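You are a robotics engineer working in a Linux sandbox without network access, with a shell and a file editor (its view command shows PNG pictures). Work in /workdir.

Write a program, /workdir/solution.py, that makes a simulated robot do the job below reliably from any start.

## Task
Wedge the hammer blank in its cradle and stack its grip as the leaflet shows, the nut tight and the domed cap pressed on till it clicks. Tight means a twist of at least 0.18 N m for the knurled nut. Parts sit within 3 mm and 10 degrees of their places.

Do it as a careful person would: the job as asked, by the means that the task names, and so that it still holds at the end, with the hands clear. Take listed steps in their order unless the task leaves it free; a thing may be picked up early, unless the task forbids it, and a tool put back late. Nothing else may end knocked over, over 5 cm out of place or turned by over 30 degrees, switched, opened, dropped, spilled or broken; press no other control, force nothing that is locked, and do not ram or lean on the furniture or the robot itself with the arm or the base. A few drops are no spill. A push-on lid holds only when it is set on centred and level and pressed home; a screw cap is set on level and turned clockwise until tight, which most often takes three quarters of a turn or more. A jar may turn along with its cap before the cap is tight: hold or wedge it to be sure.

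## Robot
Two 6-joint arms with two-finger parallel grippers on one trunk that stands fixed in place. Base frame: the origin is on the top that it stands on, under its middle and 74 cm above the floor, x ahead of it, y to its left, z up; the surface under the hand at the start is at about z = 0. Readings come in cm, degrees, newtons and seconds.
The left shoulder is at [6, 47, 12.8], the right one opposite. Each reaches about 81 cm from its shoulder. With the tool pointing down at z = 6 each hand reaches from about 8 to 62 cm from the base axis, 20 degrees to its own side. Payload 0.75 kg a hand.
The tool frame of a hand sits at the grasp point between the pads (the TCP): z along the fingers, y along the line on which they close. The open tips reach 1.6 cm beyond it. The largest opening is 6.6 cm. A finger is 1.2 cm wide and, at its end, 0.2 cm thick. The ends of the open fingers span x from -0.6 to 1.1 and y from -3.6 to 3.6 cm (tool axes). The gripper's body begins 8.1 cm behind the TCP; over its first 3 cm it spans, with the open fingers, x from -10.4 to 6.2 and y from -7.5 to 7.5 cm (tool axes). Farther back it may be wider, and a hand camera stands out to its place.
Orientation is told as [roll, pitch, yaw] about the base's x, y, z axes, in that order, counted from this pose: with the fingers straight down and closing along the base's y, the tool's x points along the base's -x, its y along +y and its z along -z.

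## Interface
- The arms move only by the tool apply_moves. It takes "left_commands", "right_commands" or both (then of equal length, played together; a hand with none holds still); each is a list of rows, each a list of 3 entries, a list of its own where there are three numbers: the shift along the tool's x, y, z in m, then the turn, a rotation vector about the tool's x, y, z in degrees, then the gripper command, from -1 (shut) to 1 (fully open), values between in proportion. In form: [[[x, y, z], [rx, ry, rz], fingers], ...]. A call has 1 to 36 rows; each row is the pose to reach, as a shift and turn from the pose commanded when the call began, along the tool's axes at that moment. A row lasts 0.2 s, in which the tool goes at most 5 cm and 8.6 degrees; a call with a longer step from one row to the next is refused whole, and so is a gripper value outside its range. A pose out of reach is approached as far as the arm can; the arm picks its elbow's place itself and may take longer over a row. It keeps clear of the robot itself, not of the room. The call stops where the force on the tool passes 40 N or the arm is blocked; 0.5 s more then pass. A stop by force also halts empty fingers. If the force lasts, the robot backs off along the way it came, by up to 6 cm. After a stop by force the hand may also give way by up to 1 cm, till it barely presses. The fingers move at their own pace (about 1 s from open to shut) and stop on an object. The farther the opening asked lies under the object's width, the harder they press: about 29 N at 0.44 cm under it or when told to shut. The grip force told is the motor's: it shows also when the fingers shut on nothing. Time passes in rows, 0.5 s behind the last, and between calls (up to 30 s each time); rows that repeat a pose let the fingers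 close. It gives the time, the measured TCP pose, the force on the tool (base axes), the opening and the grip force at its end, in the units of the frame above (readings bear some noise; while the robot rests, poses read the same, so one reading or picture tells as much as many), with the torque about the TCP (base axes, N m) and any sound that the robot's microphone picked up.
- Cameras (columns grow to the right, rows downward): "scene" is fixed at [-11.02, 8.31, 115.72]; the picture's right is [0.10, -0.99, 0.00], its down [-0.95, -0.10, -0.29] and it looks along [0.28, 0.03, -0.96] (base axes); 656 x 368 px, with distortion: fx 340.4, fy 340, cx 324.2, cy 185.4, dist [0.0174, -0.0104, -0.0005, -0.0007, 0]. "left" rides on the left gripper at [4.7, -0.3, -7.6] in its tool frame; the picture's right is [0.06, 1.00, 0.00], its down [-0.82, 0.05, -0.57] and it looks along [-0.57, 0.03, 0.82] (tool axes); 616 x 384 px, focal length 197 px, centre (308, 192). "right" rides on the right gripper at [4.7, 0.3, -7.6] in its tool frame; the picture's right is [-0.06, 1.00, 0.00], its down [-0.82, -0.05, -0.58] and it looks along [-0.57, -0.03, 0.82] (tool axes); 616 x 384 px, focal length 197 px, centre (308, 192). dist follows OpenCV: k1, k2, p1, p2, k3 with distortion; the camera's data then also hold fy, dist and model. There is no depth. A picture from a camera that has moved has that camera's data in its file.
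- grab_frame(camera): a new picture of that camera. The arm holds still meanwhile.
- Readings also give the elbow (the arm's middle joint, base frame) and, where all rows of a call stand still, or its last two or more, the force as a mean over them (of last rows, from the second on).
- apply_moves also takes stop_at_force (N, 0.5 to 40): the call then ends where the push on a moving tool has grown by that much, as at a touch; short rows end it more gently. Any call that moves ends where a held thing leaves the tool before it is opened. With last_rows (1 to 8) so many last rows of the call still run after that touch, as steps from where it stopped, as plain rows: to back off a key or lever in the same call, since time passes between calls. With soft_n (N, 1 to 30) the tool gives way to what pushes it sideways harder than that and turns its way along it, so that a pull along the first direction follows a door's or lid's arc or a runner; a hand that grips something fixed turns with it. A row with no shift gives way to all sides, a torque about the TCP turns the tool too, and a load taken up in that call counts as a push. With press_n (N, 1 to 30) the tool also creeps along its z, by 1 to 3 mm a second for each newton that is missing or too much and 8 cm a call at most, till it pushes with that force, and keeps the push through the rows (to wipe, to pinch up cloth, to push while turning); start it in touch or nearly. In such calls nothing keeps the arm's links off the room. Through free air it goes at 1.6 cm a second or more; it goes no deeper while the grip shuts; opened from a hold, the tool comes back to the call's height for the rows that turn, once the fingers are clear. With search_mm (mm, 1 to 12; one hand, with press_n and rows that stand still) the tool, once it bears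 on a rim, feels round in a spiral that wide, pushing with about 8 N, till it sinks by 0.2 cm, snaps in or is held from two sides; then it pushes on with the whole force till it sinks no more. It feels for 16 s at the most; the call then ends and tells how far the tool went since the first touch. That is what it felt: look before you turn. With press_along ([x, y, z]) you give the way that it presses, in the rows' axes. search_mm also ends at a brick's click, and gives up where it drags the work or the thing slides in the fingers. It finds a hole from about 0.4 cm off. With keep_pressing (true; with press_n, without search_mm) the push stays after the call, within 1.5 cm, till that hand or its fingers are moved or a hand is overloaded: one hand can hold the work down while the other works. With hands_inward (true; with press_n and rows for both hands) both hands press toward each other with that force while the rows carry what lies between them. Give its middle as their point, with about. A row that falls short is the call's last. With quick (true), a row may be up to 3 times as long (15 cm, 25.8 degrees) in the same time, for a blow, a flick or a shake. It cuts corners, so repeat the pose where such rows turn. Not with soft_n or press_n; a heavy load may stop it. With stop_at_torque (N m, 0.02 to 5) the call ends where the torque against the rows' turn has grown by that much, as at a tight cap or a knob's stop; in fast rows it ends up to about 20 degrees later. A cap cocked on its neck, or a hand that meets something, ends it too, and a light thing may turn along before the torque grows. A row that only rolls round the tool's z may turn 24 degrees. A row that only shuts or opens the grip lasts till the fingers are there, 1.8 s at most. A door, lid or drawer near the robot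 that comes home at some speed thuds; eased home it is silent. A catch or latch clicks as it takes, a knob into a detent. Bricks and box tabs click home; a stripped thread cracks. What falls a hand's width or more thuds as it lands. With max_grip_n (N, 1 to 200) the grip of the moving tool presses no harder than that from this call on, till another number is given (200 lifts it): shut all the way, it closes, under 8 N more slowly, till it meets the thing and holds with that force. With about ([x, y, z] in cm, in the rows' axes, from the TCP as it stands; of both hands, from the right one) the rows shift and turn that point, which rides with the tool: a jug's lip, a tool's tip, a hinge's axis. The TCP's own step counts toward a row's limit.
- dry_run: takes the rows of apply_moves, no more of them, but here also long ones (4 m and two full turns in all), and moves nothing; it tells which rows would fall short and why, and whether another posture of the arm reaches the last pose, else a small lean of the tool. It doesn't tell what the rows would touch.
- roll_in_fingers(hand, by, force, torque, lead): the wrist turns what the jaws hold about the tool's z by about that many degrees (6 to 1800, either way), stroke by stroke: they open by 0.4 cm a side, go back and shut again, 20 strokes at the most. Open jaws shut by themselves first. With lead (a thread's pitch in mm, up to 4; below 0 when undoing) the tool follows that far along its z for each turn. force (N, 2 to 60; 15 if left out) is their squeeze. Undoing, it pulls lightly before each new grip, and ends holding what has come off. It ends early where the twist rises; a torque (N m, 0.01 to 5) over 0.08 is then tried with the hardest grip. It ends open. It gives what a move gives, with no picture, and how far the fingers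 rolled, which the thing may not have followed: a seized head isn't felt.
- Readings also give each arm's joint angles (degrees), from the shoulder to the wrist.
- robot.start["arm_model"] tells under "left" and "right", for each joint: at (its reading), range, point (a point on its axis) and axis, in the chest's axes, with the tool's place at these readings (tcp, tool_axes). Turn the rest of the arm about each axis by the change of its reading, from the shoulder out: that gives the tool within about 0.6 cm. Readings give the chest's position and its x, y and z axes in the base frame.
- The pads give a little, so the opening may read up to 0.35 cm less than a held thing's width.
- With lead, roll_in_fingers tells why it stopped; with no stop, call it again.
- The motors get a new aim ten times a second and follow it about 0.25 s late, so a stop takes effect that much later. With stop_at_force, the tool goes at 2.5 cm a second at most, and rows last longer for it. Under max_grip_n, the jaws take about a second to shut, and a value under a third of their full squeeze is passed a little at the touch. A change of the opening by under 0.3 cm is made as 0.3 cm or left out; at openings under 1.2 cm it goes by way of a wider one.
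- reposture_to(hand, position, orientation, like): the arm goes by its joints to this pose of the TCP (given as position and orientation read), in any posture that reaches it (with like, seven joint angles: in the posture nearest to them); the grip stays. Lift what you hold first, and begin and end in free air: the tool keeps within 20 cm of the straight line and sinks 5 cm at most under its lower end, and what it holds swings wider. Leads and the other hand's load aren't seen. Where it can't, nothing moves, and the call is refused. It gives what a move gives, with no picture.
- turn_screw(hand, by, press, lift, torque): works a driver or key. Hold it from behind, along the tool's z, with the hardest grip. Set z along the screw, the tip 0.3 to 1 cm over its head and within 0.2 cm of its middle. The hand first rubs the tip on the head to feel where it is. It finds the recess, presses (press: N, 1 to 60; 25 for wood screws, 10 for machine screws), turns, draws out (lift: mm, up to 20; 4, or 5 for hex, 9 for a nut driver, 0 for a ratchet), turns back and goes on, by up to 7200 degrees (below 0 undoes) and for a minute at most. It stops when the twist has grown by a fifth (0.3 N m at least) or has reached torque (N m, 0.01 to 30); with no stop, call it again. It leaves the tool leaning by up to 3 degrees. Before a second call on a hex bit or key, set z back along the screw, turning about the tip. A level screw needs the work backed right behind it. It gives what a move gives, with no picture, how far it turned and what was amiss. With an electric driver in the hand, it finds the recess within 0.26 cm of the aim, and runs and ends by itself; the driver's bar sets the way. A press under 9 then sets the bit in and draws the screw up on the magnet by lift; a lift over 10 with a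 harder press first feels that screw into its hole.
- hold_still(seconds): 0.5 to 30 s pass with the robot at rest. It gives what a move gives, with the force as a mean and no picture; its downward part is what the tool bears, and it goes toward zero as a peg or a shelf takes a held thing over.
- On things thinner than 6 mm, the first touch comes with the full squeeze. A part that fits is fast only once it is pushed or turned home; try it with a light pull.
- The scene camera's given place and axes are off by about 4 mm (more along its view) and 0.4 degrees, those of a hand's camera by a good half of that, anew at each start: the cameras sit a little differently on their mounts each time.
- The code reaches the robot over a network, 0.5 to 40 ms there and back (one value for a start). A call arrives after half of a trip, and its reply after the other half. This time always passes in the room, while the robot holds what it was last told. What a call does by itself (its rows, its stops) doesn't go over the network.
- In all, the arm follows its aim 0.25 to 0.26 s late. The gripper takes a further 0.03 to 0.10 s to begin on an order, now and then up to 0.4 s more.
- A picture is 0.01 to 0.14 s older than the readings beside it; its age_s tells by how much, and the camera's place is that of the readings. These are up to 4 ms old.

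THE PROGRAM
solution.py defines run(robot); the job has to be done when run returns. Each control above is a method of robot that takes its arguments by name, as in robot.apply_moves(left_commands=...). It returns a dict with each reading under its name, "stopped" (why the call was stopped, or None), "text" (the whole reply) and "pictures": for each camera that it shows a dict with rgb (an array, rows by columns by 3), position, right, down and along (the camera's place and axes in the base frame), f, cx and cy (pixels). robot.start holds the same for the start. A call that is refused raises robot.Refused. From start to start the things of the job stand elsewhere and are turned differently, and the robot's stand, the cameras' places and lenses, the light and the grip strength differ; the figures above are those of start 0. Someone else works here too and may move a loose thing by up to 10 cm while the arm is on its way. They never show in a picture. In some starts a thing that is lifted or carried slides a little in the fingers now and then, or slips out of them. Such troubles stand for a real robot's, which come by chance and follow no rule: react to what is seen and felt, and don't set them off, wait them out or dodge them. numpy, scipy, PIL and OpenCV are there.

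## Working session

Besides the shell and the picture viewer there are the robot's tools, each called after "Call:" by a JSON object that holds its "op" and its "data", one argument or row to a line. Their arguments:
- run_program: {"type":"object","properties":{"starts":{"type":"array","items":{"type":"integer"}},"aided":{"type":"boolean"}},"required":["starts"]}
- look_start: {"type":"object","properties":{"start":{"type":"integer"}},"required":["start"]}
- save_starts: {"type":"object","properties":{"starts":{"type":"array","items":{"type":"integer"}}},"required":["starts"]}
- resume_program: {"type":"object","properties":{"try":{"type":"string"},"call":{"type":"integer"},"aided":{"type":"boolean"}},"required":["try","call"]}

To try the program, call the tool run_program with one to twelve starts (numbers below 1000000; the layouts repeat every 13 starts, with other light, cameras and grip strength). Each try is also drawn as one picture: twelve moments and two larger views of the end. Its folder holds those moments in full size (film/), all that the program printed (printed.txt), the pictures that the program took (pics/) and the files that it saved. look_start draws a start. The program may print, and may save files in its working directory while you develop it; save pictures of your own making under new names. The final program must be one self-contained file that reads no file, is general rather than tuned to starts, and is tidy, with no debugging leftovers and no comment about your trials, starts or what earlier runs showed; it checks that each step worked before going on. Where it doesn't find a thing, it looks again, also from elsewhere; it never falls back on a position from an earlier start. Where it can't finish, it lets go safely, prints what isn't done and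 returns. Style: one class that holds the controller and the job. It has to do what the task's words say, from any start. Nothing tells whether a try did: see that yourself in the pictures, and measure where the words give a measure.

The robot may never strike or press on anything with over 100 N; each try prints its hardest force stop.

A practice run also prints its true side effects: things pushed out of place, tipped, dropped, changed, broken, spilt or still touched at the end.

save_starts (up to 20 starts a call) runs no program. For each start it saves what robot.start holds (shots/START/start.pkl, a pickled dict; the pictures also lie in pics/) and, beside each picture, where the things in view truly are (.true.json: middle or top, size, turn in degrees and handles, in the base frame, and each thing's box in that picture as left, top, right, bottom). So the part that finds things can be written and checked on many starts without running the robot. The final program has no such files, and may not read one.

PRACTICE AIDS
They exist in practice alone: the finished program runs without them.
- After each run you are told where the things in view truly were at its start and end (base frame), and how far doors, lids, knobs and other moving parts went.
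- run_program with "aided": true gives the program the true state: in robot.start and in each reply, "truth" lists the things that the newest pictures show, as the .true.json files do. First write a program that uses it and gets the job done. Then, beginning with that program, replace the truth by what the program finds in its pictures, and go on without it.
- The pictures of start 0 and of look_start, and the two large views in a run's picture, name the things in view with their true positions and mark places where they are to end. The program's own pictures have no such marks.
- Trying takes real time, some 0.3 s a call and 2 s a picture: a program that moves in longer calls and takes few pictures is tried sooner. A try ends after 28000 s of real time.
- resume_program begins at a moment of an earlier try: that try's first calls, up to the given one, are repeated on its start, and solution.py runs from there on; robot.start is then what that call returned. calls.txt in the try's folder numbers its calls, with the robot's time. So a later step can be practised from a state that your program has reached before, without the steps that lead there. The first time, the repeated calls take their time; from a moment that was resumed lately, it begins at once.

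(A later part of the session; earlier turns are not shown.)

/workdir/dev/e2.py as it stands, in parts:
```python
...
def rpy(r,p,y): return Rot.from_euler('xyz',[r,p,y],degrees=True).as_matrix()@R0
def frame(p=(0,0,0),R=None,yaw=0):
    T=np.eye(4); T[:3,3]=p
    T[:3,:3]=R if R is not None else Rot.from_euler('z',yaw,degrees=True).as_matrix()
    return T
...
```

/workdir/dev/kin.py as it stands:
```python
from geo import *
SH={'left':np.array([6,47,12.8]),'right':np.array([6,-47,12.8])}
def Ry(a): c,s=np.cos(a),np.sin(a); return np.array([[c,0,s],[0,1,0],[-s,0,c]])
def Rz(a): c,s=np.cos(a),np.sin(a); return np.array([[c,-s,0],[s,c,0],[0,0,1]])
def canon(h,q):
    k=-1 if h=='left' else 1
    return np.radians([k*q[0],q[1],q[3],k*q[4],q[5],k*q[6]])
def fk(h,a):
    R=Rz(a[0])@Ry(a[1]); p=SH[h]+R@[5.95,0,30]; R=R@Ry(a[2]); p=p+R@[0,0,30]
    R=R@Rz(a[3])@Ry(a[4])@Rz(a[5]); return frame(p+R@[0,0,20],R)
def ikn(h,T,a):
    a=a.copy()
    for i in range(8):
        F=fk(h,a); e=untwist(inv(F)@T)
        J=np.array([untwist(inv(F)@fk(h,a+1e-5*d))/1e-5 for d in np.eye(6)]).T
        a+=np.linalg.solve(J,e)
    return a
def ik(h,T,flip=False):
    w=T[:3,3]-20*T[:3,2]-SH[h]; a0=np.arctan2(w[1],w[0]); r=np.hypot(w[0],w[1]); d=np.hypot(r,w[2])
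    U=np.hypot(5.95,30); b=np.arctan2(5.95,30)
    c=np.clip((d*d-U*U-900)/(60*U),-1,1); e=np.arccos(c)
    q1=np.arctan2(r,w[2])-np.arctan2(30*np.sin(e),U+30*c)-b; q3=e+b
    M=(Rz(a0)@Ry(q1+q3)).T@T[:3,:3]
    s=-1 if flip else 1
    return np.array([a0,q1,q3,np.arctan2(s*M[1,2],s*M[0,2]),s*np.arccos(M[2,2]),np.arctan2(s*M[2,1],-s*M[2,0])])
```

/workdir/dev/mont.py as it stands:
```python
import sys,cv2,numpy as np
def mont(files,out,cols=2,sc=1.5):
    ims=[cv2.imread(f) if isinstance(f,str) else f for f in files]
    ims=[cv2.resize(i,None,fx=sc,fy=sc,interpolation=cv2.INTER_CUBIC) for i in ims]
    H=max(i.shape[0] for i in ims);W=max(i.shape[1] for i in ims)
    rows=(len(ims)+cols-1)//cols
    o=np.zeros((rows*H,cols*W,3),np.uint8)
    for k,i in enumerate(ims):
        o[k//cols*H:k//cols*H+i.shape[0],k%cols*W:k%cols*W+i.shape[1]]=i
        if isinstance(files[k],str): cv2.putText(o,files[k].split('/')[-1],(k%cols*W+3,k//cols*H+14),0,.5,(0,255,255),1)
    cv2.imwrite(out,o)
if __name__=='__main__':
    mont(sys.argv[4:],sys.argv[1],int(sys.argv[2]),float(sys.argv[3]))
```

Call:
{"op": "run_program", "data": {
  "starts": [0,4,6,8,9,10],
  "aided": true
}}

```text
start 0: the program ran to its end; ended at 61 s after 52 calls; force stops 0; side effects: none; picture: runs/006_start0/film.png
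truly, at the start (base frame, cm): forged hammer blank middle [32.8, 23.6, 9.4], turned -85.0 degrees; oak wedge middle [27.5, 0.5, 2.3], turned -88.0 degrees; brass guard middle [1.3, -15.9, 0.4], turned -136.0 degrees; horn spacer middle [1.9, 18.5, 0.5], turned -65.0 degrees; fiber spacer middle [21.9, -11.4, 0.4], turned -127.0 degrees; leather washer middle [22.6, 41.6, 0.6], turned -90.0 degrees; leather washer middle [10.6, -0.8, 0.6], turned -78.0 degrees; bone ring middle [-0.7, 26.7, 0.6], turned -66.0 degrees; leather washer middle [16.4, -25.2, 0.6], turned -62.0 degrees; leather washer middle [11.1, 22.4, 0.6], turned -142.0 degrees; fiber spacer middle [19.0, 36.3, 0.4], turned -75.0 degrees; horn spacer middle [0.9, -10.0, 0.5], turned -97.0 degrees; steel pommel middle [25.0, 26.4, 0.5], turned -134.0 degrees; knurled nut middle [22.7, -2.9, 0.6], turned -61.0 degrees; domed cap middle [22.6, -20.9, 0.8], turned -70.0 degrees; mug middle [49.0, -39.5, 4.8], turned -99.0 degrees
truly, at the end (base frame, cm): forged hammer blank middle [32.8, 23.6, 9.4], turned -85.0 degrees; oak wedge middle [27.5, 0.5, 2.3], turned -88.0 degrees; brass guard middle [1.3, -15.9, 0.4], turned -136.0 degrees; horn spacer middle [1.9, 18.5, 0.5], turned -65.0 degrees; fiber spacer middle [21.9, -11.4, 0.4], turned -127.0 degrees; leather washer middle [22.6, 41.6, 0.6], turned -90.0 degrees; leather washer middle [10.6, -0.8, 0.6], turned -78.0 degrees; bone ring middle [-0.7, 26.7, 0.6], turned -66.0 degrees; leather washer middle [16.4, -25.2, 0.6], turned -62.0 degrees; leather washer middle [11.1, 22.4, 0.6], turned -142.0 degrees; fiber spacer middle [19.0, 36.3, 0.4], turned -75.0 degrees; horn spacer middle [0.9, -10.0, 0.5], turned -97.0 degrees; steel pommel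 middle [25.0, 26.4, 0.5], turned -134.0 degrees; knurled nut middle [22.7, -2.9, 0.6], turned -61.0 degrees; domed cap middle [22.6, -20.9, 0.8], turned -70.0 degrees; grip chart middle [40.1, -17.6, 13.3], turned -105.0 degrees
right [ 20.6 -17.9  94.8   0.  103.2  10.6] [ 0.36 -1.04  0.09 -0.1  -0.05  0.36] None
left [-24.6 -16.5  93.5   0.  103.  -24.6] [-0.32 -0.13 -1.07  0.    0.1  -0.52] None
left [-40.4 -20.1 101.9  11.9 107.7  52.3] [-0.41 -1.03  0.08  0.34  0.03  0.49] None
left [-56.3 -19.4  99.9   0.   99.5  33.7] [-0.21 -0.3  -1.15 -0.2   0.05 -0.21] None
left [-71.6  -1.7  84.    0.   97.7  18.4] [-0.27  0.   -1.43 -0.1  -0.07 -0.17] None
left [-72.   -0.7  89.9  -4.7  76.6  18.5] [-0.48 -0.42  0.17 -0.12 -0.5  -0.06] None
left [-64.1   2.8  74.7   0.  102.6 -64.1] [ 0.37 -0.23 -1.13  0.1   0.06 -0.33] None
left [-78.   -4.2  92.6   0.   91.6 -33. ] [-0.32 -1.18 -0.23  0.2   0.02  0.28] None
left [-66.4 -24.6 113.1 -13.8  97.4 -67.5] [ 0.3  -0.89  0.13 -0.34  0.26 -0.37] None
left [-74.2   9.1  76.1   0.   94.8  60.8] [ 0.05 -0.18 -1.24 -0.1   0.02  0.65] None
left [-75.3  14.5  74.7   5.3 110.1  15.7] [-0.17 -0.31 -0.92  0.21  0.35 -0.19] None
left [-56.3 -18.7  95.4   0.  103.2 -36.3] [ 0.29 -1.36  0.32  0.   -0.25 -0.51] None
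left [-20.6 -17.9  94.8   0.  103.2 -10.6] [ 0.54 -0.34 -0.71  0.    0.25  0.44] None
right [ 24.6 -16.5  93.5   0.  103.   24.6] [ 0.12 -0.23 -0.87  0.1  -0.2   0.22] None
right [ 40.4 -20.1 101.9 -11.9 107.7 -52.3] [ 0.41 -0.93  0.08 -0.34  0.13 -0.39] None
right [ 56.3 -19.4  99.9   0.   99.5 -33.7] [ 0.21 -0.4  -0.65  0.4  -0.55  0.11] None
right [ 71.6  -1.7  84.    0.   97.7 -18.4] [ 0.27 -0.2  -1.23  0.    0.13  0.37] None
right [ 72.   -0.7  89.9   4.7  76.6 -18.5] [ 0.38 -0.42  0.17  0.32 -0.8   0.16] None
right [ 64.1   2.8  74.7   0.  102.6  64.1] [-0.27 -0.23 -1.23 -0.1   0.36  0.43] None
right [78.  -4.2 92.6  0.  91.6 33. ] [ 0.62 -1.18 -0.13 -0.1   0.02 -0.18] None
right [ 66.4 -24.6 113.1  13.8  97.4  67.5] [-0.5  -1.69 -0.07  0.24  0.16  0.97] None
right [ 74.2   9.1  76.1   0.   94.8 -60.8] [ 0.15 -0.08 -1.54 -0.1   0.32 -0.75] None
right [ 75.3  14.5  74.7  -5.3 110.1 -15.7] [ 0.37 -0.31 -0.82 -0.11  0.15  0.69] None
right [ 56.3 -18.7  95.4   0.  103.2  36.3] [-0.09 -0.96 -0.18  0.2   0.05  0.61] None
right [ 20.6 -17.9  94.8   0.  103.2  10.6] [-0.44 -0.14 -1.21  0.1   0.05 -0.14] None
calls 52 real 64 cpu 1

start 4: the program ran to its end; ended at 61 s after 52 calls; force stops 0; side effects: none; picture: runs/006_start4/film.png
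truly, at the start (base frame, cm): forged hammer blank middle [27.2, 24.1, 9.4], turned -89.0 degrees; oak wedge middle [28.5, -13.6, 2.3], turned -110.0 degrees; brass guard middle [7.3, -32.8, 0.4], turned -115.0 degrees; horn spacer middle [11.7, 9.7, 0.5], turned -113.0 degrees; fiber spacer middle [20.7, -22.4, 0.4], turned -110.0 degrees; leather washer middle [26.8, 40.1, 0.6], turned -124.0 degrees; leather washer middle [5.9, -19.9, 0.6], turned -70.0 degrees; bone ring middle [7.1, 29.0, 0.6], turned -79.0 degrees; leather washer middle [13.8, -33.1, 0.6], turned -60.0 degrees; leather washer middle [5.2, 8.9, 0.6], turned -134.0 degrees; fiber spacer middle [11.8, 29.6, 0.4], turned -92.0 degrees; horn spacer middle [17.8, -15.5, 0.5], turned -94.0 degrees; steel pommel middle [17.6, 28.2, 0.5], turned -94.0 degrees; knurled nut middle [3.1, -14.6, 0.6], turned -92.0 degrees; domed cap middle [19.9, -27.2, 0.8], turned -65.0 degrees; mug middle [49.0, -44.5, 4.8], turned -99.0 degrees
truly, at the end (base frame, cm): forged hammer blank middle [27.2, 24.1, 9.4], turned -89.0 degrees; oak wedge middle [28.5, -13.6, 2.3], turned -110.0 degrees; brass guard middle [7.3, -32.8, 0.4], turned -115.0 degrees; horn spacer middle [11.7, 9.7, 0.5], turned -113.0 degrees; fiber spacer middle [20.7, -22.4, 0.4], turned -110.0 degrees; leather washer middle [26.8, 40.1, 0.6], turned -124.0 degrees; leather washer middle [5.9, -19.9, 0.6], turned -70.0 degrees; bone ring middle [7.1, 29.0, 0.6], turned -79.0 degrees; leather washer middle [13.8, -33.1, 0.6], turned -60.0 degrees; leather washer middle [5.2, 8.9, 0.6], turned -134.0 degrees; fiber spacer middle [11.8, 29.6, 0.4], turned -92.0 degrees; horn spacer middle [17.8, -15.5, 0.5], turned -94.0 degrees; steel pommel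 middle [17.6, 28.2, 0.5], turned -94.0 degrees; knurled nut middle [3.1, -14.6, 0.6], turned -92.0 degrees; domed cap middle [19.9, -27.2, 0.8], turned -65.0 degrees; leaflet middle [45.1, 19.3, 13.3], turned -90.0 degrees
right [ 20.6 -17.9  94.8   0.  103.2  10.6] [ 0.36 -1.04 -0.01 -0.1   0.15  0.26] None
left [-24.6 -16.5  93.5   0.  103.  -24.6] [-0.32 -0.33 -0.97  0.   -0.1  -0.52] None
left [-40.4 -20.1 101.9  11.9 107.7  52.3] [-0.51 -0.93 -0.12  0.44  0.03  0.59] None
left [-56.3 -19.4  99.9   0.   99.5  33.7] [-0.21 -0.1  -1.35 -0.2  -0.05 -0.21] None
left [-71.6  -1.7  84.    0.   97.7  18.4] [-0.27 -0.4  -1.13 -0.1   0.03 -0.37] None
left [-72.   -0.7  89.9  -4.7  76.6  18.5] [-0.18 -0.52  0.17 -0.12 -0.6   0.14] None
left [-64.1   2.8  74.7   0.  102.6 -64.1] [ 0.37 -0.13 -1.23  0.2   0.26 -0.33] None
left [-78.   -4.2  92.6   0.   91.6 -33. ] [-0.32 -1.08 -0.63  0.2   0.42  0.28] None
left [-66.4 -24.6 113.1 -13.8  97.4 -67.5] [ 0.3  -0.79 -0.27 -0.24  0.36 -0.47] None
left [-74.2   9.1  76.1   0.   94.8  60.8] [-0.15 -0.38 -1.14  0.    0.02  0.55] None
left [-75.3  14.5  74.7   5.3 110.1  15.7] [-0.27 -0.31 -1.02  0.11  0.25 -0.59] None
left [-56.3 -18.7  95.4   0.  103.2 -36.3] [ 0.39 -0.96  0.12 -0.2  -0.45 -0.41] None
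left [-20.6 -17.9  94.8   0.  103.2 -10.6] [ 0.14 -0.74 -0.21  0.    0.05  0.14] None
right [ 24.6 -16.5  93.5   0.  103.   24.6] [ 0.42 -0.03 -1.07 -0.1   0.1   0.62] None
right [ 40.4 -20.1 101.9 -11.9 107.7 -52.3] [ 0.41 -0.53 -0.32 -0.14  0.23 -0.09] None
right [ 56.3 -19.4  99.9   0.   99.5 -33.7] [ 0.21 -0.1  -0.85  0.4  -0.45  0.31] None
right [ 71.6  -1.7  84.    0.   97.7 -18.4] [ 0.07 -0.2  -1.03  0.1  -0.27  0.37] None
right [ 72.   -0.7  89.9   4.7  76.6 -18.5] [ 0.18 -0.42 -0.03  0.22 -0.3   0.06] None
right [ 64.1   2.8  74.7   0.  102.6  64.1] [-0.17 -0.13 -1.23 -0.2   0.36  0.43] None
right [78.  -4.2 92.6  0.  91.6 33. ] [ 0.22 -1.18 -0.23 -0.1   0.02 -0.28] None
right [ 66.4 -24.6 113.1  13.8  97.4  67.5] [-0.3  -0.79 -0.07  0.24  0.16  0.57] None
right [ 74.2   9.1  76.1   0.   94.8 -60.8] [ 0.25 -0.08 -1.44 -0.1   0.22 -0.25] None
right [ 75.3  14.5  74.7  -5.3 110.1 -15.7] [ 0.27 -0.11 -1.22 -0.11  0.45  0.39] None
right [ 56.3 -18.7  95.4   0.  103.2  36.3] [-0.29 -1.16  0.12  0.   -0.15  0.41] None
right [ 20.6 -17.9  94.8   0.  103.2  10.6] [-0.34 -0.44 -0.81  0.    0.15 -0.04] None
calls 52 real 64 cpu 1

start 6: the program ran to its end; ended at 60 s after 52 calls; force stops 0; side effects: none; picture: runs/006_start6/film.png
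truly, at the start (base frame, cm): forged hammer blank middle [25.6, 14.0, 9.4], turned -68.0 degrees; oak wedge middle [16.4, -20.3, 2.3], turned -130.0 degrees; brass guard middle [2.7, -33.5, 0.4], turned -121.0 degrees; horn spacer middle [7.7, 4.5, 0.5], turned -52.0 degrees; fiber spacer middle [6.5, -20.8, 0.4], turned -124.0 degrees; leather washer middle [20.3, 33.2, 0.6], turned -92.0 degrees; leather washer middle [14.4, -14.1, 0.6], turned -35.0 degrees; bone ring middle [1.1, 19.2, 0.6], turned -65.0 degrees; leather washer middle [8.8, -30.6, 0.6], turned -81.0 degrees; leather washer middle [16.1, 17.6, 0.6], turned -130.0 degrees; fiber spacer middle [7.6, 33.8, 0.4], turned -94.0 degrees; horn spacer middle [20.5, -26.1, 0.5], turned -79.0 degrees; steel pommel middle [15.9, 26.1, 0.5], turned -115.0 degrees; domed cap middle [29.3, -21.2, 0.8], turned -109.0 degrees; mug middle [49.0, -49.5, 4.8], turned -99.0 degrees; grip chart middle [44.4, -25.3, 13.3], turned -102.0 degrees
truly, at the end (base frame, cm): forged hammer blank middle [25.6, 14.0, 9.4], turned -68.0 degrees; oak wedge middle [16.4, -20.3, 2.3], turned -130.0 degrees; brass guard middle [2.7, -33.5, 0.4], turned -121.0 degrees; horn spacer middle [7.7, 4.5, 0.5], turned -52.0 degrees; fiber spacer middle [6.5, -20.8, 0.4], turned -124.0 degrees; leather washer middle [20.3, 33.2, 0.6], turned -92.0 degrees; leather washer middle [14.4, -14.1, 0.6], turned -35.0 degrees; bone ring middle [1.1, 19.2, 0.6], turned -65.0 degrees; leather washer middle [8.8, -30.6, 0.6], turned -81.0 degrees; leather washer middle [16.1, 17.6, 0.6], turned -130.0 degrees; fiber spacer middle [7.6, 33.8, 0.4], turned -94.0 degrees; horn spacer middle [20.5, -26.1, 0.5], turned -79.0 degrees; steel pommel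 middle [15.9, 26.1, 0.5], turned -115.0 degrees; domed cap middle [29.3, -21.2, 0.8], turned -109.0 degrees; grip chart middle [44.4, -25.3, 13.3], turned -102.0 degrees; mug middle [49.0, -49.5, 4.8], turned -99.0 degrees
right [ 20.6 -17.9  94.8   0.  103.2  10.6] [ 0.26 -0.94 -0.21  0.   -0.15  0.56] None
left [-24.6 -16.5  93.5   0.  103.  -24.6] [-0.42 -0.93 -0.07  0.    0.1  -0.62] None
left [-40.4 -20.1 101.9  11.9 107.7  52.3] [-0.31 -0.83 -0.02  0.04  0.03  0.49] None
left [-56.3 -19.4  99.9   0.   99.5  33.7] [-1.01 -0.3  -0.85  0.   -0.35 -0.91] None
left [-71.6  -1.7  84.    0.   97.7  18.4] [-0.37 -0.4  -0.93  0.1  -0.07 -0.27] None
left [-72.   -0.7  89.9  -4.7  76.6  18.5] [-0.38 -0.32  0.07 -0.12 -0.8   0.04] None
left [-64.1   2.8  74.7   0.  102.6 -64.1] [ 0.27 -0.13 -1.33  0.1   0.26 -0.83] None
left [-78.   -4.2  92.6   0.   91.6 -33. ] [-0.32 -1.18 -0.13  0.1  -0.08  0.48] None
left [-66.4 -24.6 113.1 -13.8  97.4 -67.5] [ 0.4  -0.89 -0.07 -0.24  0.26 -0.67] None
left [-74.2   9.1  76.1   0.   94.8  60.8] [-0.35 -0.28 -1.14  0.1   0.02  0.65] None
left [-75.3  14.5  74.7   5.3 110.1  15.7] [-0.27 -0.31 -1.02  0.01  0.15 -0.49] None
left [-56.3 -18.7  95.4   0.  103.2 -36.3] [ 0.39 -0.66 -0.28  0.    0.05 -0.51] None
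left [-20.6 -17.9  94.8   0.  103.2 -10.6] [ 0.34 -0.34 -0.81 -0.1   0.05  0.44] None
right [ 24.6 -16.5  93.5   0.  103.   24.6] [ 0.32 -0.13 -1.07  0.   -0.    0.62] None
right [ 40.4 -20.1 101.9 -11.9 107.7 -52.3] [ 0.51 -0.83 -0.02 -0.24  0.03 -0.29] None
right [ 56.3 -19.4  99.9   0.   99.5 -33.7] [ 0.31 -0.2  -1.25  0.3  -0.35  0.41] None
right [ 71.6  -1.7  84.    0.   97.7 -18.4] [ 0.17 -0.2  -1.13  0.1  -0.37  0.27] None
right [ 72.   -0.7  89.9   4.7  76.6 -18.5] [ 0.28 -0.32 -0.13  0.22 -0.4  -0.04] None
right [ 64.1   2.8  74.7   0.  102.6  64.1] [-0.27 -0.43 -1.13 -0.1   0.46  0.53] None
right [78.  -4.2 92.6  0.  91.6 33. ] [ 0.52 -1.48 -0.03 -0.1  -0.08 -0.08] None
right [ 66.4 -24.6 113.1  13.8  97.4  67.5] [-0.5  -0.69 -0.07  0.24  0.16  0.27] None
right [ 74.2   9.1  76.1   0.   94.8 -60.8] [ 0.45 -0.08 -1.14 -0.2  -0.08 -0.45] None
right [ 75.3  14.5  74.7  -5.3 110.1 -15.7] [ 0.47 -0.31 -1.02 -0.11  0.35  0.59] None
right [ 56.3 -18.7  95.4   0.  103.2  36.3] [-0.39 -0.86 -0.18  0.2  -0.15  0.61] None
right [ 20.6 -17.9  94.8   0.  103.2  10.6] [-0.44 -0.14 -1.01  0.2  -0.15 -0.44] None
calls 52 real 65 cpu 1

start 8: the program ran to its end; ended at 1 s after 2 calls; force stops 0; side effects: none; picture: runs/006_start8/film.png
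truly, at the start (base frame, cm): forged hammer blank middle [25.5, 27.1, 9.4], turned -64.0 degrees; oak wedge middle [19.1, -13.4, 2.3], turned -57.0 degrees; brass guard middle [0.4, -34.7, 0.4], turned -140.0 degrees; horn spacer middle [3.1, 9.6, 0.5], turned -92.0 degrees; fiber spacer middle [6.6, -12.3, 0.4], turned -94.0 degrees; leather washer middle [-2.2, 33.1, 0.6], turned -116.0 degrees; leather washer middle [9.7, -18.9, 0.6], turned -78.0 degrees; bone ring middle [-4.5, 23.6, 0.6], turned -79.0 degrees; leather washer middle [17.8, -25.1, 0.6], turned -82.0 degrees; leather washer middle [10.0, 16.0, 0.6], turned -80.0 degrees; fiber spacer middle [14.4, 33.2, 0.4], turned -83.0 degrees; horn spacer middle [-3.3, -11.7, 0.5], turned -71.0 degrees; steel pommel middle [9.5, 28.9, 0.5], turned -93.0 degrees; knurled nut middle [13.2, -13.3, 0.6], turned -77.0 degrees; domed cap middle [23.9, -21.9, 0.8], turned -102.0 degrees; leaflet middle [44.3, 12.8, 13.3], turned -91.0 degrees
truly, at the end (base frame, cm): forged hammer blank middle [25.5, 27.1, 9.4], turned -64.0 degrees; oak wedge middle [19.1, -13.4, 2.3], turned -57.0 degrees; brass guard middle [0.4, -34.7, 0.4], turned -140.0 degrees; horn spacer middle [3.1, 9.6, 0.5], turned -92.0 degrees; fiber spacer middle [6.6, -12.3, 0.4], turned -94.0 degrees; leather washer middle [-2.2, 33.1, 0.6], turned -116.0 degrees; leather washer middle [9.7, -18.9, 0.6], turned -78.0 degrees; bone ring middle [-4.5, 23.6, 0.6], turned -79.0 degrees; leather washer middle [17.8, -25.1, 0.6], turned -82.0 degrees; leather washer middle [10.0, 16.0, 0.6], turned -80.0 degrees; fiber spacer middle [14.4, 33.2, 0.4], turned -83.0 degrees; horn spacer middle [-3.3, -11.7, 0.5], turned -71.0 degrees; steel pommel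 middle [9.5, 28.9, 0.5], turned -93.0 degrees; knurled nut middle [13.2, -13.3, 0.6], turned -77.0 degrees; domed cap middle [23.9, -21.9, 0.8], turned -102.0 degrees; leaflet middle [44.3, 12.8, 13.3], turned -91.0 degrees
REFUSED reposture_to it found no way there; nothing moved
Traceback (most recent call last):
  File "solution.py", line 90, in run
    rec.job = Dev(rec); rec.job.main()
                        ~~~~~~~~~~~~^^
  File "solution.py", line 59, in main
    s.r.reposture_to(hand=h,position=p,orientation=[0,0,0]); s.cmd[h]=ik(h,aim(p,0,0))
    ~~~~~~~~~~~~~~~~^^^^^^^^^^^^^^^^^^^^^^^^^^^^^^^^^^^^^^^
  File "solution.py", line 81, in call
    o = getattr(s._r, name)(**kw)
Refused: it found no way there; nothing moved

calls 2 real 1 cpu 0

start 9: the program ran to its end; ended at 62 s after 52 calls; force stops 0; side effects: none; picture: runs/006_start9/film.png
truly, at the start (base frame, cm): forged hammer blank middle [32.4, 31.1, 9.4], turned -71.0 degrees; oak wedge middle [32.6, -6.5, 2.3], turned -105.0 degrees; brass guard middle [13.1, -33.0, 0.4], turned -135.0 degrees; horn spacer middle [1.3, 18.5, 0.5], turned -102.0 degrees; fiber spacer middle [28.2, -13.4, 0.4], turned -82.0 degrees; leather washer middle [23.0, 40.6, 0.6], turned -121.0 degrees; leather washer middle [16.9, -4.8, 0.6], turned -72.0 degrees; bone ring middle [5.3, 33.2, 0.6], turned -53.0 degrees; leather washer middle [3.3, -22.3, 0.6], turned -111.0 degrees; leather washer middle [13.5, 21.5, 0.6], turned -129.0 degrees; fiber spacer middle [18.0, 46.9, 0.4], turned -96.0 degrees; horn spacer middle [0.1, -9.1, 0.5], turned -51.0 degrees; steel pommel middle [24.2, 24.8, 0.5], turned -70.0 degrees; knurled nut middle [10.7, -4.7, 0.6], turned -104.0 degrees;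 domed cap middle [20.9, -13.9, 0.8], turned -111.0 degrees; mug middle [49.0, -39.5, 4.8], turned -99.0 degrees
truly, at the end (base frame, cm): forged hammer blank middle [32.4, 31.1, 9.4], turned -71.0 degrees; oak wedge middle [32.6, -6.5, 2.3], turned -105.0 degrees; brass guard middle [13.1, -33.0, 0.4], turned -135.0 degrees; horn spacer middle [1.3, 18.5, 0.5], turned -102.0 degrees; fiber spacer middle [28.2, -13.4, 0.4], turned -82.0 degrees; leather washer middle [23.0, 40.6, 0.6], turned -121.0 degrees; leather washer middle [16.9, -4.8, 0.6], turned -72.0 degrees; bone ring middle [5.3, 33.2, 0.6], turned -53.0 degrees; leather washer middle [3.3, -22.3, 0.6], turned -111.0 degrees; leather washer middle [13.5, 21.5, 0.6], turned -129.0 degrees; fiber spacer middle [18.0, 46.9, 0.4], turned -96.0 degrees; horn spacer middle [0.1, -9.1, 0.5], turned -51.0 degrees; steel pommel middle [24.2, 24.8, 0.5], turned -70.0 degrees; knurled nut middle [10.7, -4.7, 0.6], turned -104.0 degrees; domed cap middle [20.9, -13.9, 0.8], turned -111.0 degrees; mug middle [49.0, -39.5, 4.8], turned -99.0 degrees
right [ 20.6 -17.9  94.8   0.  103.2  10.6] [ 0.76 -0.84 -0.31  0.    0.25  0.56] None
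left [-24.6 -16.5  93.5   0.  103.  -24.6] [-0.32 -0.03 -0.67  0.    0.1  -0.42] None
left [-40.4 -20.1 101.9  11.9 107.7  52.3] [-0.21 -0.73 -0.02  0.14  0.03  0.69] None
left [-56.3 -19.4  99.9   0.   99.5  33.7] [-0.41 -0.   -1.55 -0.2  -0.05 -0.41] None
left [-71.6  -1.7  84.    0.   97.7  18.4] [-0.27 -0.2  -0.83 -0.1  -0.47 -0.27] None
left [-72.   -0.7  89.9  -4.7  76.6  18.5] [-0.08 -0.22 -0.03 -0.32 -0.4  -0.06] None
left [-64.1   2.8  74.7   0.  102.6 -64.1] [ 0.17 -0.43 -1.13  0.2   0.16 -0.63] None
left [-78.   -4.2  92.6   0.   91.6 -33. ] [-0.32 -1.28  0.07  0.   -0.28  0.38] None
left [-66.4 -24.6 113.1 -13.8  97.4 -67.5] [ 0.   -0.69 -0.07 -0.54  0.36 -0.87] None
left [-74.2   9.1  76.1   0.   94.8  60.8] [-0.25 -0.28 -1.24 -0.2  -0.18  0.45] None
left [-75.3  14.5  74.7   5.3 110.1  15.7] [-0.37 -0.31 -1.02  0.11  0.45 -0.59] None
left [-56.3 -18.7  95.4   0.  103.2 -36.3] [ 0.49 -0.76 -0.08 -0.2  -0.05 -0.31] None
left [-20.6 -17.9  94.8   0.  103.2 -10.6] [ 0.34  0.06 -0.81 -0.1   0.15  0.14] None
right [ 24.6 -16.5  93.5   0.  103.   24.6] [ 0.32 -0.13 -1.27  0.   -0.    0.52] None
right [ 40.4 -20.1 101.9 -11.9 107.7 -52.3] [ 0.41 -0.83 -0.12 -0.24  0.13 -0.19] None
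right [ 56.3 -19.4  99.9   0.   99.5 -33.7] [ 0.01 -0.   -1.35  0.4   0.05  0.11] None
right [ 71.6  -1.7  84.    0.   97.7 -18.4] [ 0.37 -0.2  -1.13  0.   -0.07  0.57] None
right [ 72.   -0.7  89.9   4.7  76.6 -18.5] [ 0.28 -0.12 -0.23  0.22 -0.3  -0.04] None
right [ 64.1   2.8  74.7   0.  102.6  64.1] [-0.17 -0.43 -0.83 -0.3  -0.14  0.53] None
right [78.  -4.2 92.6  0.  91.6 33. ] [ 0.52 -1.38  0.07 -0.1  -0.18 -0.18] None
right [ 66.4 -24.6 113.1  13.8  97.4  67.5] [-1.1  -1.99  0.13  0.64 -0.04 -0.03] stopped in row 7 (right hand): the arm was blocked (upper arm on something outside); the commanded pose is now the measured one
right [ 74.2   9.1  76.1   0.   94.8 -60.8] [-0.75 -1.98 -0.14  0.5  -0.48 -0.25] None
right [ 75.3  14.5  74.7  -5.3 110.1 -15.7] [-0.53 -2.01  0.08  0.29 -0.15  0.59] None
right [ 56.3 -18.7  95.4   0.  103.2  36.3] [-1.89 -2.66  0.82  0.9  -0.15  0.21] None
right [ 20.6 -17.9  94.8   0.  103.2  10.6] [-3.04 -1.84  0.39  1.1  -0.35 -1.54] None
calls 52 real 64 cpu 1

start 10: the program ran to its end; ended at 1 s after 2 calls; force stops 0; side effects: none; picture: runs/006_start10/film.png
truly, at the start (base frame, cm): forged hammer blank middle [24.4, 27.1, 9.4], turned -100.0 degrees; oak wedge middle [21.5, -14.3, 2.3], turned -120.0 degrees; brass guard middle [-0.9, -35.3, 0.4], turned -134.0 degrees; horn spacer middle [12.1, 10.2, 0.5], turned -104.0 degrees; fiber spacer middle [25.8, -21.8, 0.4], turned -63.0 degrees; leather washer middle [15.6, 30.6, 0.6], turned -119.0 degrees; leather washer middle [1.7, -15.6, 0.6], turned -71.0 degrees; bone ring middle [-2.4, 13.8, 0.6], turned -104.0 degrees; leather washer middle [21.4, -37.6, 0.6], turned -94.0 degrees; leather washer middle [19.0, 11.2, 0.6], turned -97.0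 degrees; fiber spacer middle [8.7, 20.3, 0.4], turned -51.0 degrees; horn spacer middle [8.5, -26.9, 0.5], turned -88.0 degrees; steel pommel middle [17.3, 23.6, 0.5], turned -82.0 degrees; knurled nut middle [19.8, -23.9, 0.6], turned -86.0 degrees; domed cap middle [25.8, -27.0, 0.8], turned -61.0 degrees; leaflet middle [39.1, 14.0, 13.3], turned -89.0 degrees
truly, at the end (base frame, cm): forged hammer blank middle [24.4, 27.1, 9.4], turned -100.0 degrees; oak wedge middle [21.5, -14.3, 2.3], turned -120.0 degrees; brass guard middle [-0.9, -35.3, 0.4], turned -134.0 degrees; horn spacer middle [12.1, 10.2, 0.5], turned -104.0 degrees; fiber spacer middle [25.8, -21.8, 0.4], turned -63.0 degrees; leather washer middle [15.6, 30.6, 0.6], turned -119.0 degrees; leather washer middle [1.7, -15.6, 0.6], turned -71.0 degrees; bone ring middle [-2.4, 13.8, 0.6], turned -104.0 degrees; leather washer middle [21.4, -37.6, 0.6], turned -94.0 degrees; leather washer middle [19.0, 11.2, 0.6], turned -97.0 degrees; fiber spacer middle [8.7, 20.3, 0.4], turned -51.0 degrees; horn spacer middle [8.5, -26.9, 0.5], turned -88.0 degrees; steel pommel middle [17.3, 23.6, 0.5], turned -82.0 degrees; knurled nut middle [19.8, -23.9, 0.6], turned -86.0 degrees; domed cap middle [25.8, -27.0, 0.8], turned -61.0 degrees; leaflet middle [39.1, 14.0, 13.3], turned -89.0 degrees
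REFUSED reposture_to it found no way there; nothing moved
Traceback (most recent call last):
  File "solution.py", line 90, in run
    rec.job = Dev(rec); rec.job.main()
                        ~~~~~~~~~~~~^^
  File "solution.py", line 59, in main
    s.r.reposture_to(hand=h,position=p,orientation=[0,0,0]); s.cmd[h]=ik(h,aim(p,0,0))
    ~~~~~~~~~~~~~~~~^^^^^^^^^^^^^^^^^^^^^^^^^^^^^^^^^^^^^^^
  File "solution.py", line 81, in call
    o = getattr(s._r, name)(**kw)
Refused: it found no way there; nothing moved

calls 2 real 1 cpu 0
```

```bash
cd /workdir; cat > dev/logs.py <<'EOF'
import pickle,cv2,glob,numpy as np
def load(run):
    L=pickle.load(open(f'/workdir/runs/{run}/log.pkl','rb'))
    return L
def unpack(o):
    o=dict(o); o['pictures']={c:dict(p,rgb=cv2.imdecode(p['rgb'],1)) for c,p in o.get('pictures',{}).items()}; return o
def shots(run):
    out=[];last=None
    for i,(n,kw,o,ex) in enumerate(load(run)):
        if 'left_position' in o: last=o
        if n=='grab_frame':
            c=kw['camera']; out.append(dict(i=i,cam=c,pic=unpack(o)['pictures'][c],rd=last,truth=o.get('truth'),ex=ex))
    return out
EOF
cat > tmp/t9.py <<'EOF'
import sys;sys.path.insert(0,'dev')
from logs import *
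from kin import *
from mont import mont
np.set_printoptions(precision=2,suppress=True,linewidth=200)
X=[]
for s in (0,4,6,9):
    prev={}
    for n,kw,o,ex in load(f'006_start{s}'):
        if n=='apply_moves':
            h=[k for k in kw][0].split('_')[0]
            if o['stopped']: break
            a=ik(h,frame(o[h+'_position'],rpy(*o[h+'_orientation'])))
            if h in prev: X.append((np.degrees(a),np.degrees(ex['cmd'][h]-a),np.degrees(a-prev[h])))
            prev[h]=a
A,Lg,D=np.array(X).transpose(1,0,2)
for j in range(6):
    k=abs(D[:,j])>2; M=np.c_[np.ones(k.sum()),np.sign(D[k,j])]
    c=np.linalg.lstsq(M,Lg[k,j],rcond=None)[0]; print(j,c,(Lg[k,j]-M@c).std().round(2))
g=lambda d:d['pic']['rgb'][::-1,::-1,::-1].copy()
S={s:shots(f'006_start{s}') for s in (4,6,9)}
mont([g(S[s][i]) for s in S for i in (0,2,3,7,14,16)],'tmp/a.png',3,1)
EOF
python3 tmp/t9.py
```

```text
0 [-0.    0.32] 0.16
1 [-0.63  0.37] 0.2
2 [-0.55  0.55] 0.18
3 [-0.01  0.19] 0.12
4 [-0.01  0.18] 0.22
5 [0.02 0.41] 0.2
```

View /workdir/tmp/a.png

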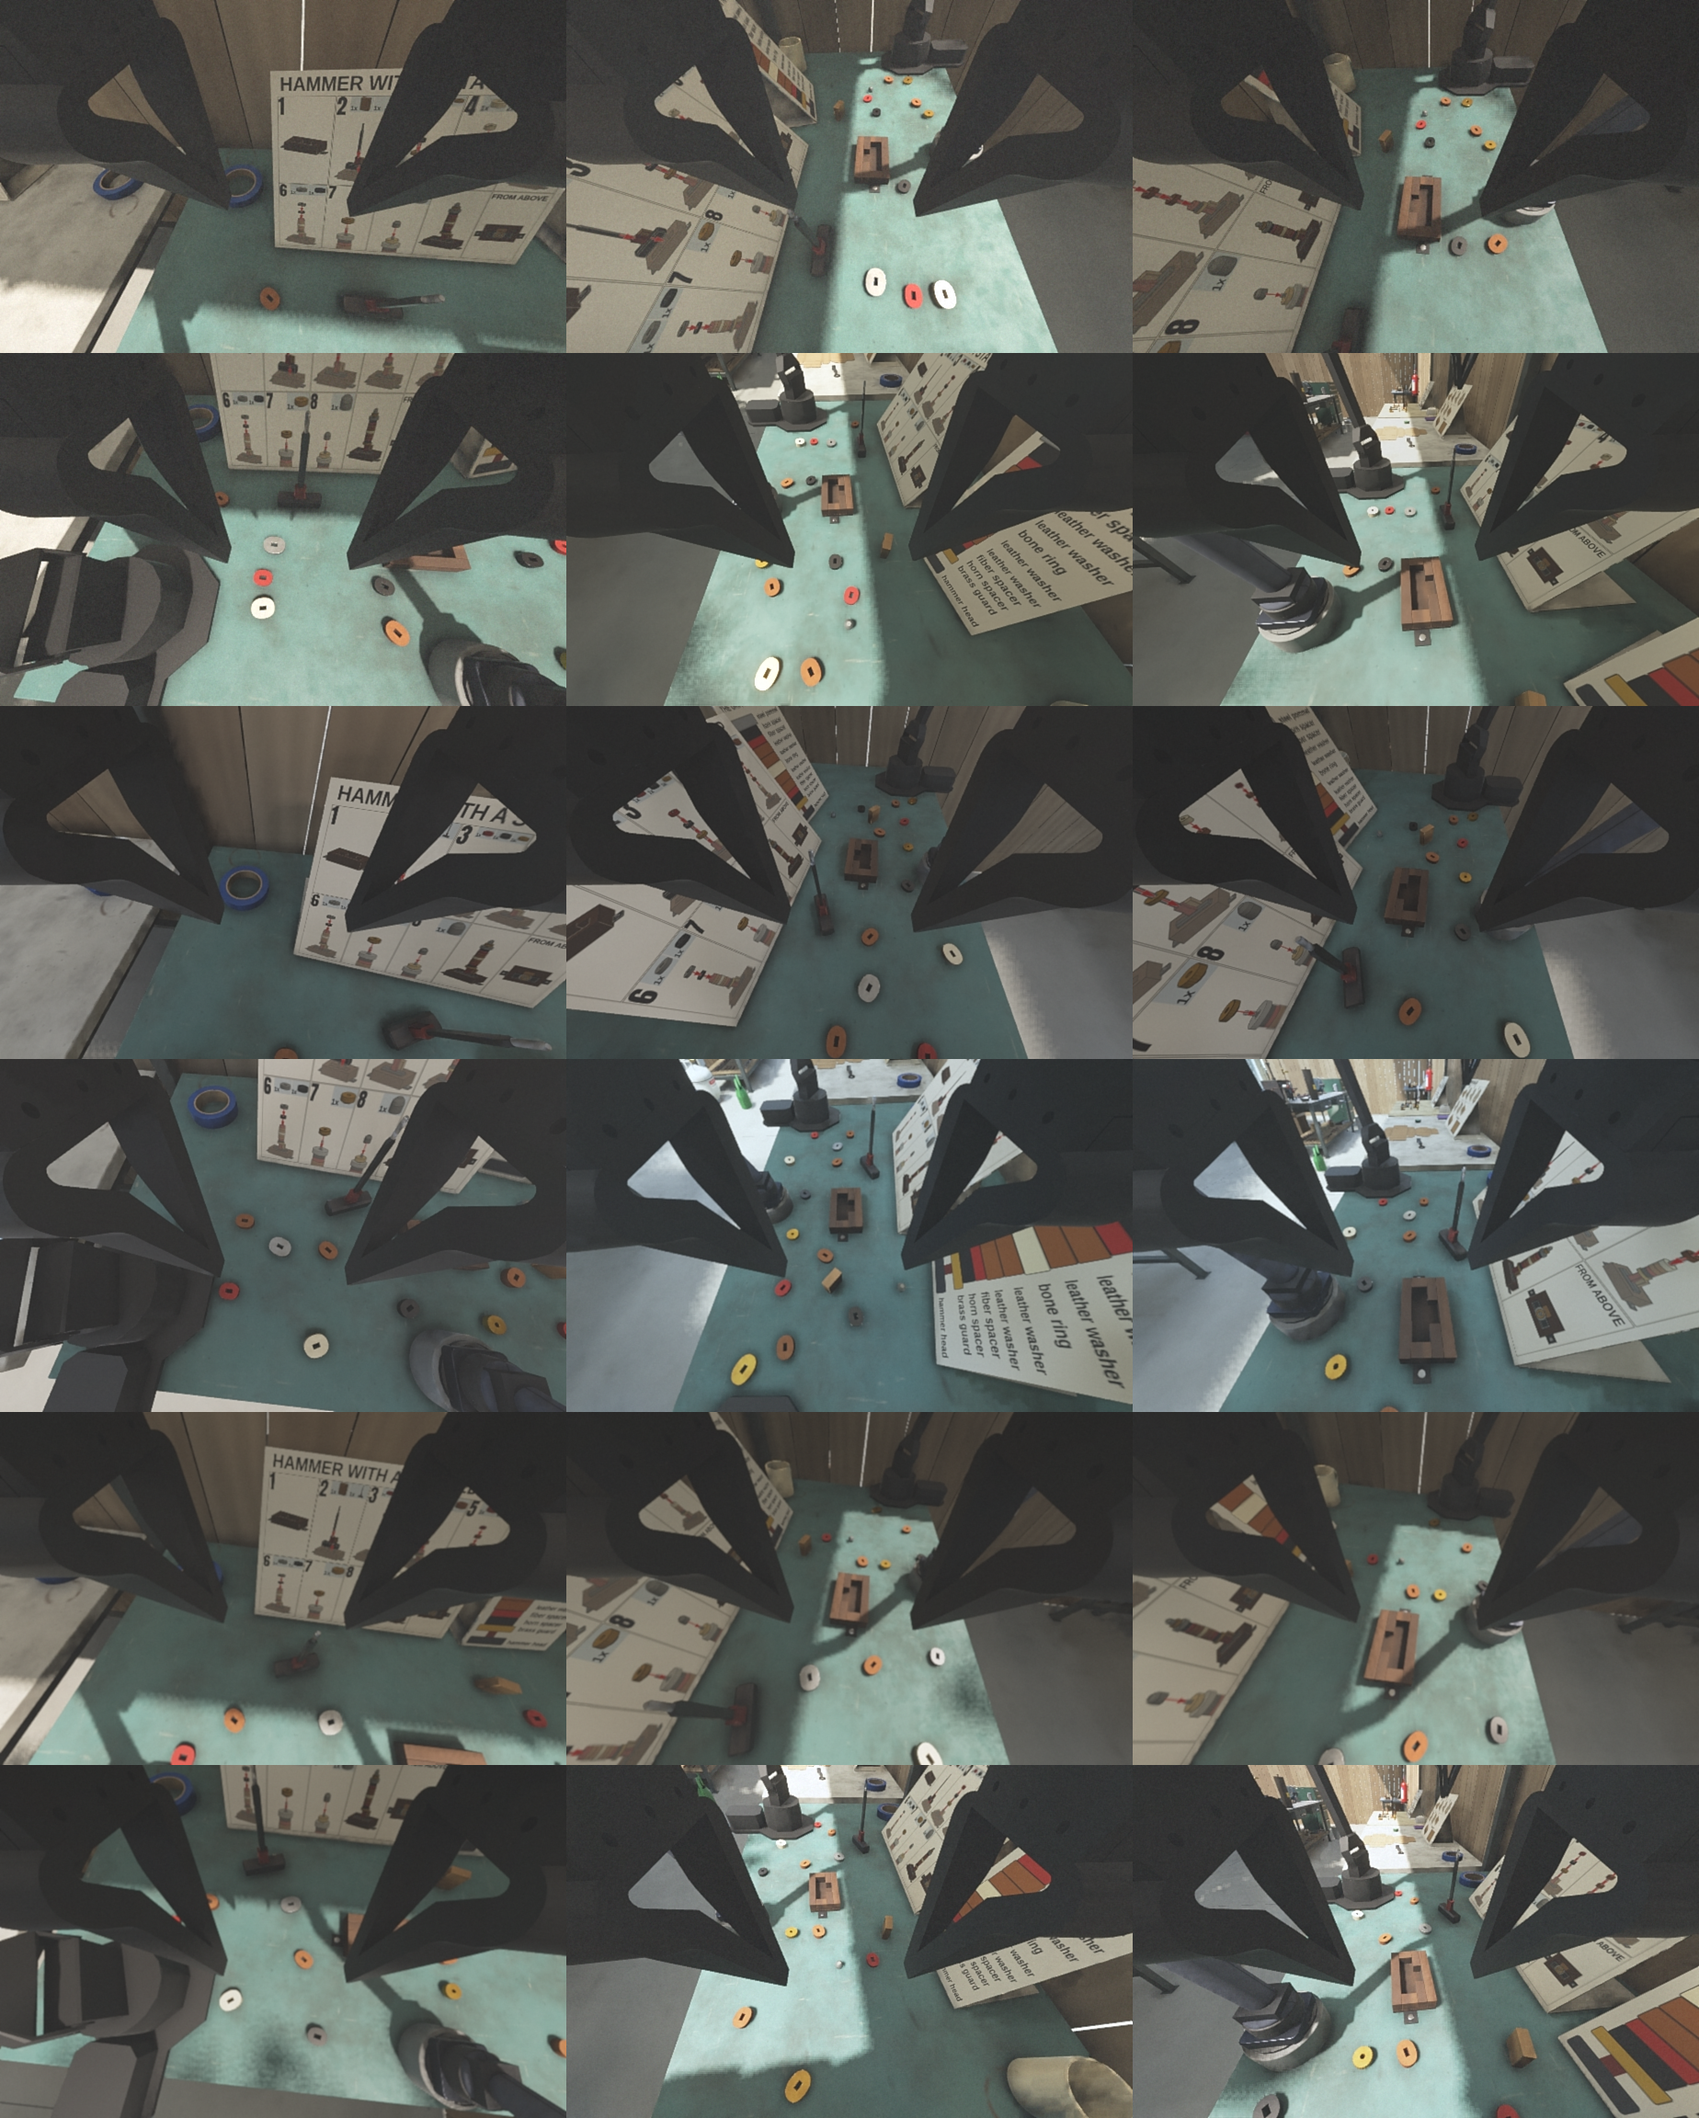

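```bash
cd /workdir; cat > tmp/t10.py <<'EOF'
import sys;sys.path.insert(0,'dev')
from logs import *
from mont import mont
S={s:shots(f'006_start{s}') for s in (0,4,6,9)}
out=[]
for s in S:
  for i in (2,7,14):
    im=cv2.GaussianBlur(S[s][i]['pic']['rgb'].astype(np.float32),(0,0),1)
    blk=np.percentile(im.reshape(-1,3),1,axis=0); print(s,i,blk.round(0),end=' ')
    r,g,b=im.transpose(2,0,1)
    t=((g+b)/2-r)/((g+b)/2+r-2*blk.mean()*.8+10)
    ref=np.median(t[t>.08]); print(round(ref,2))
    out.append(cv2.applyColorMap(np.clip(128+t/ref*100,0,255).astype(np.uint8),cv2.COLORMAP_TURBO)[::-1,::-1].copy())
mont(out,'tmp/a.png',3,1)
EOF
python3 tmp/t10.py
```

```text
0 2 [49. 50. 49.] 0.14
0 7 [45. 46. 45.] 0.13
0 14 [44. 43. 42.] 0.13
4 2 [53. 52. 52.] 0.09
4 7 [48. 48. 47.] 0.09
4 14 [47. 47. 46.] 0.09
6 2 [42. 42. 42.] 0.14
6 7 [47. 47. 47.] 0.13
6 14 [42. 45. 46.] 0.15
9 2 [40. 40. 39.] 0.09
9 7 [41. 41. 40.] 0.09
9 14 [46. 47. 47.] 0.11
```

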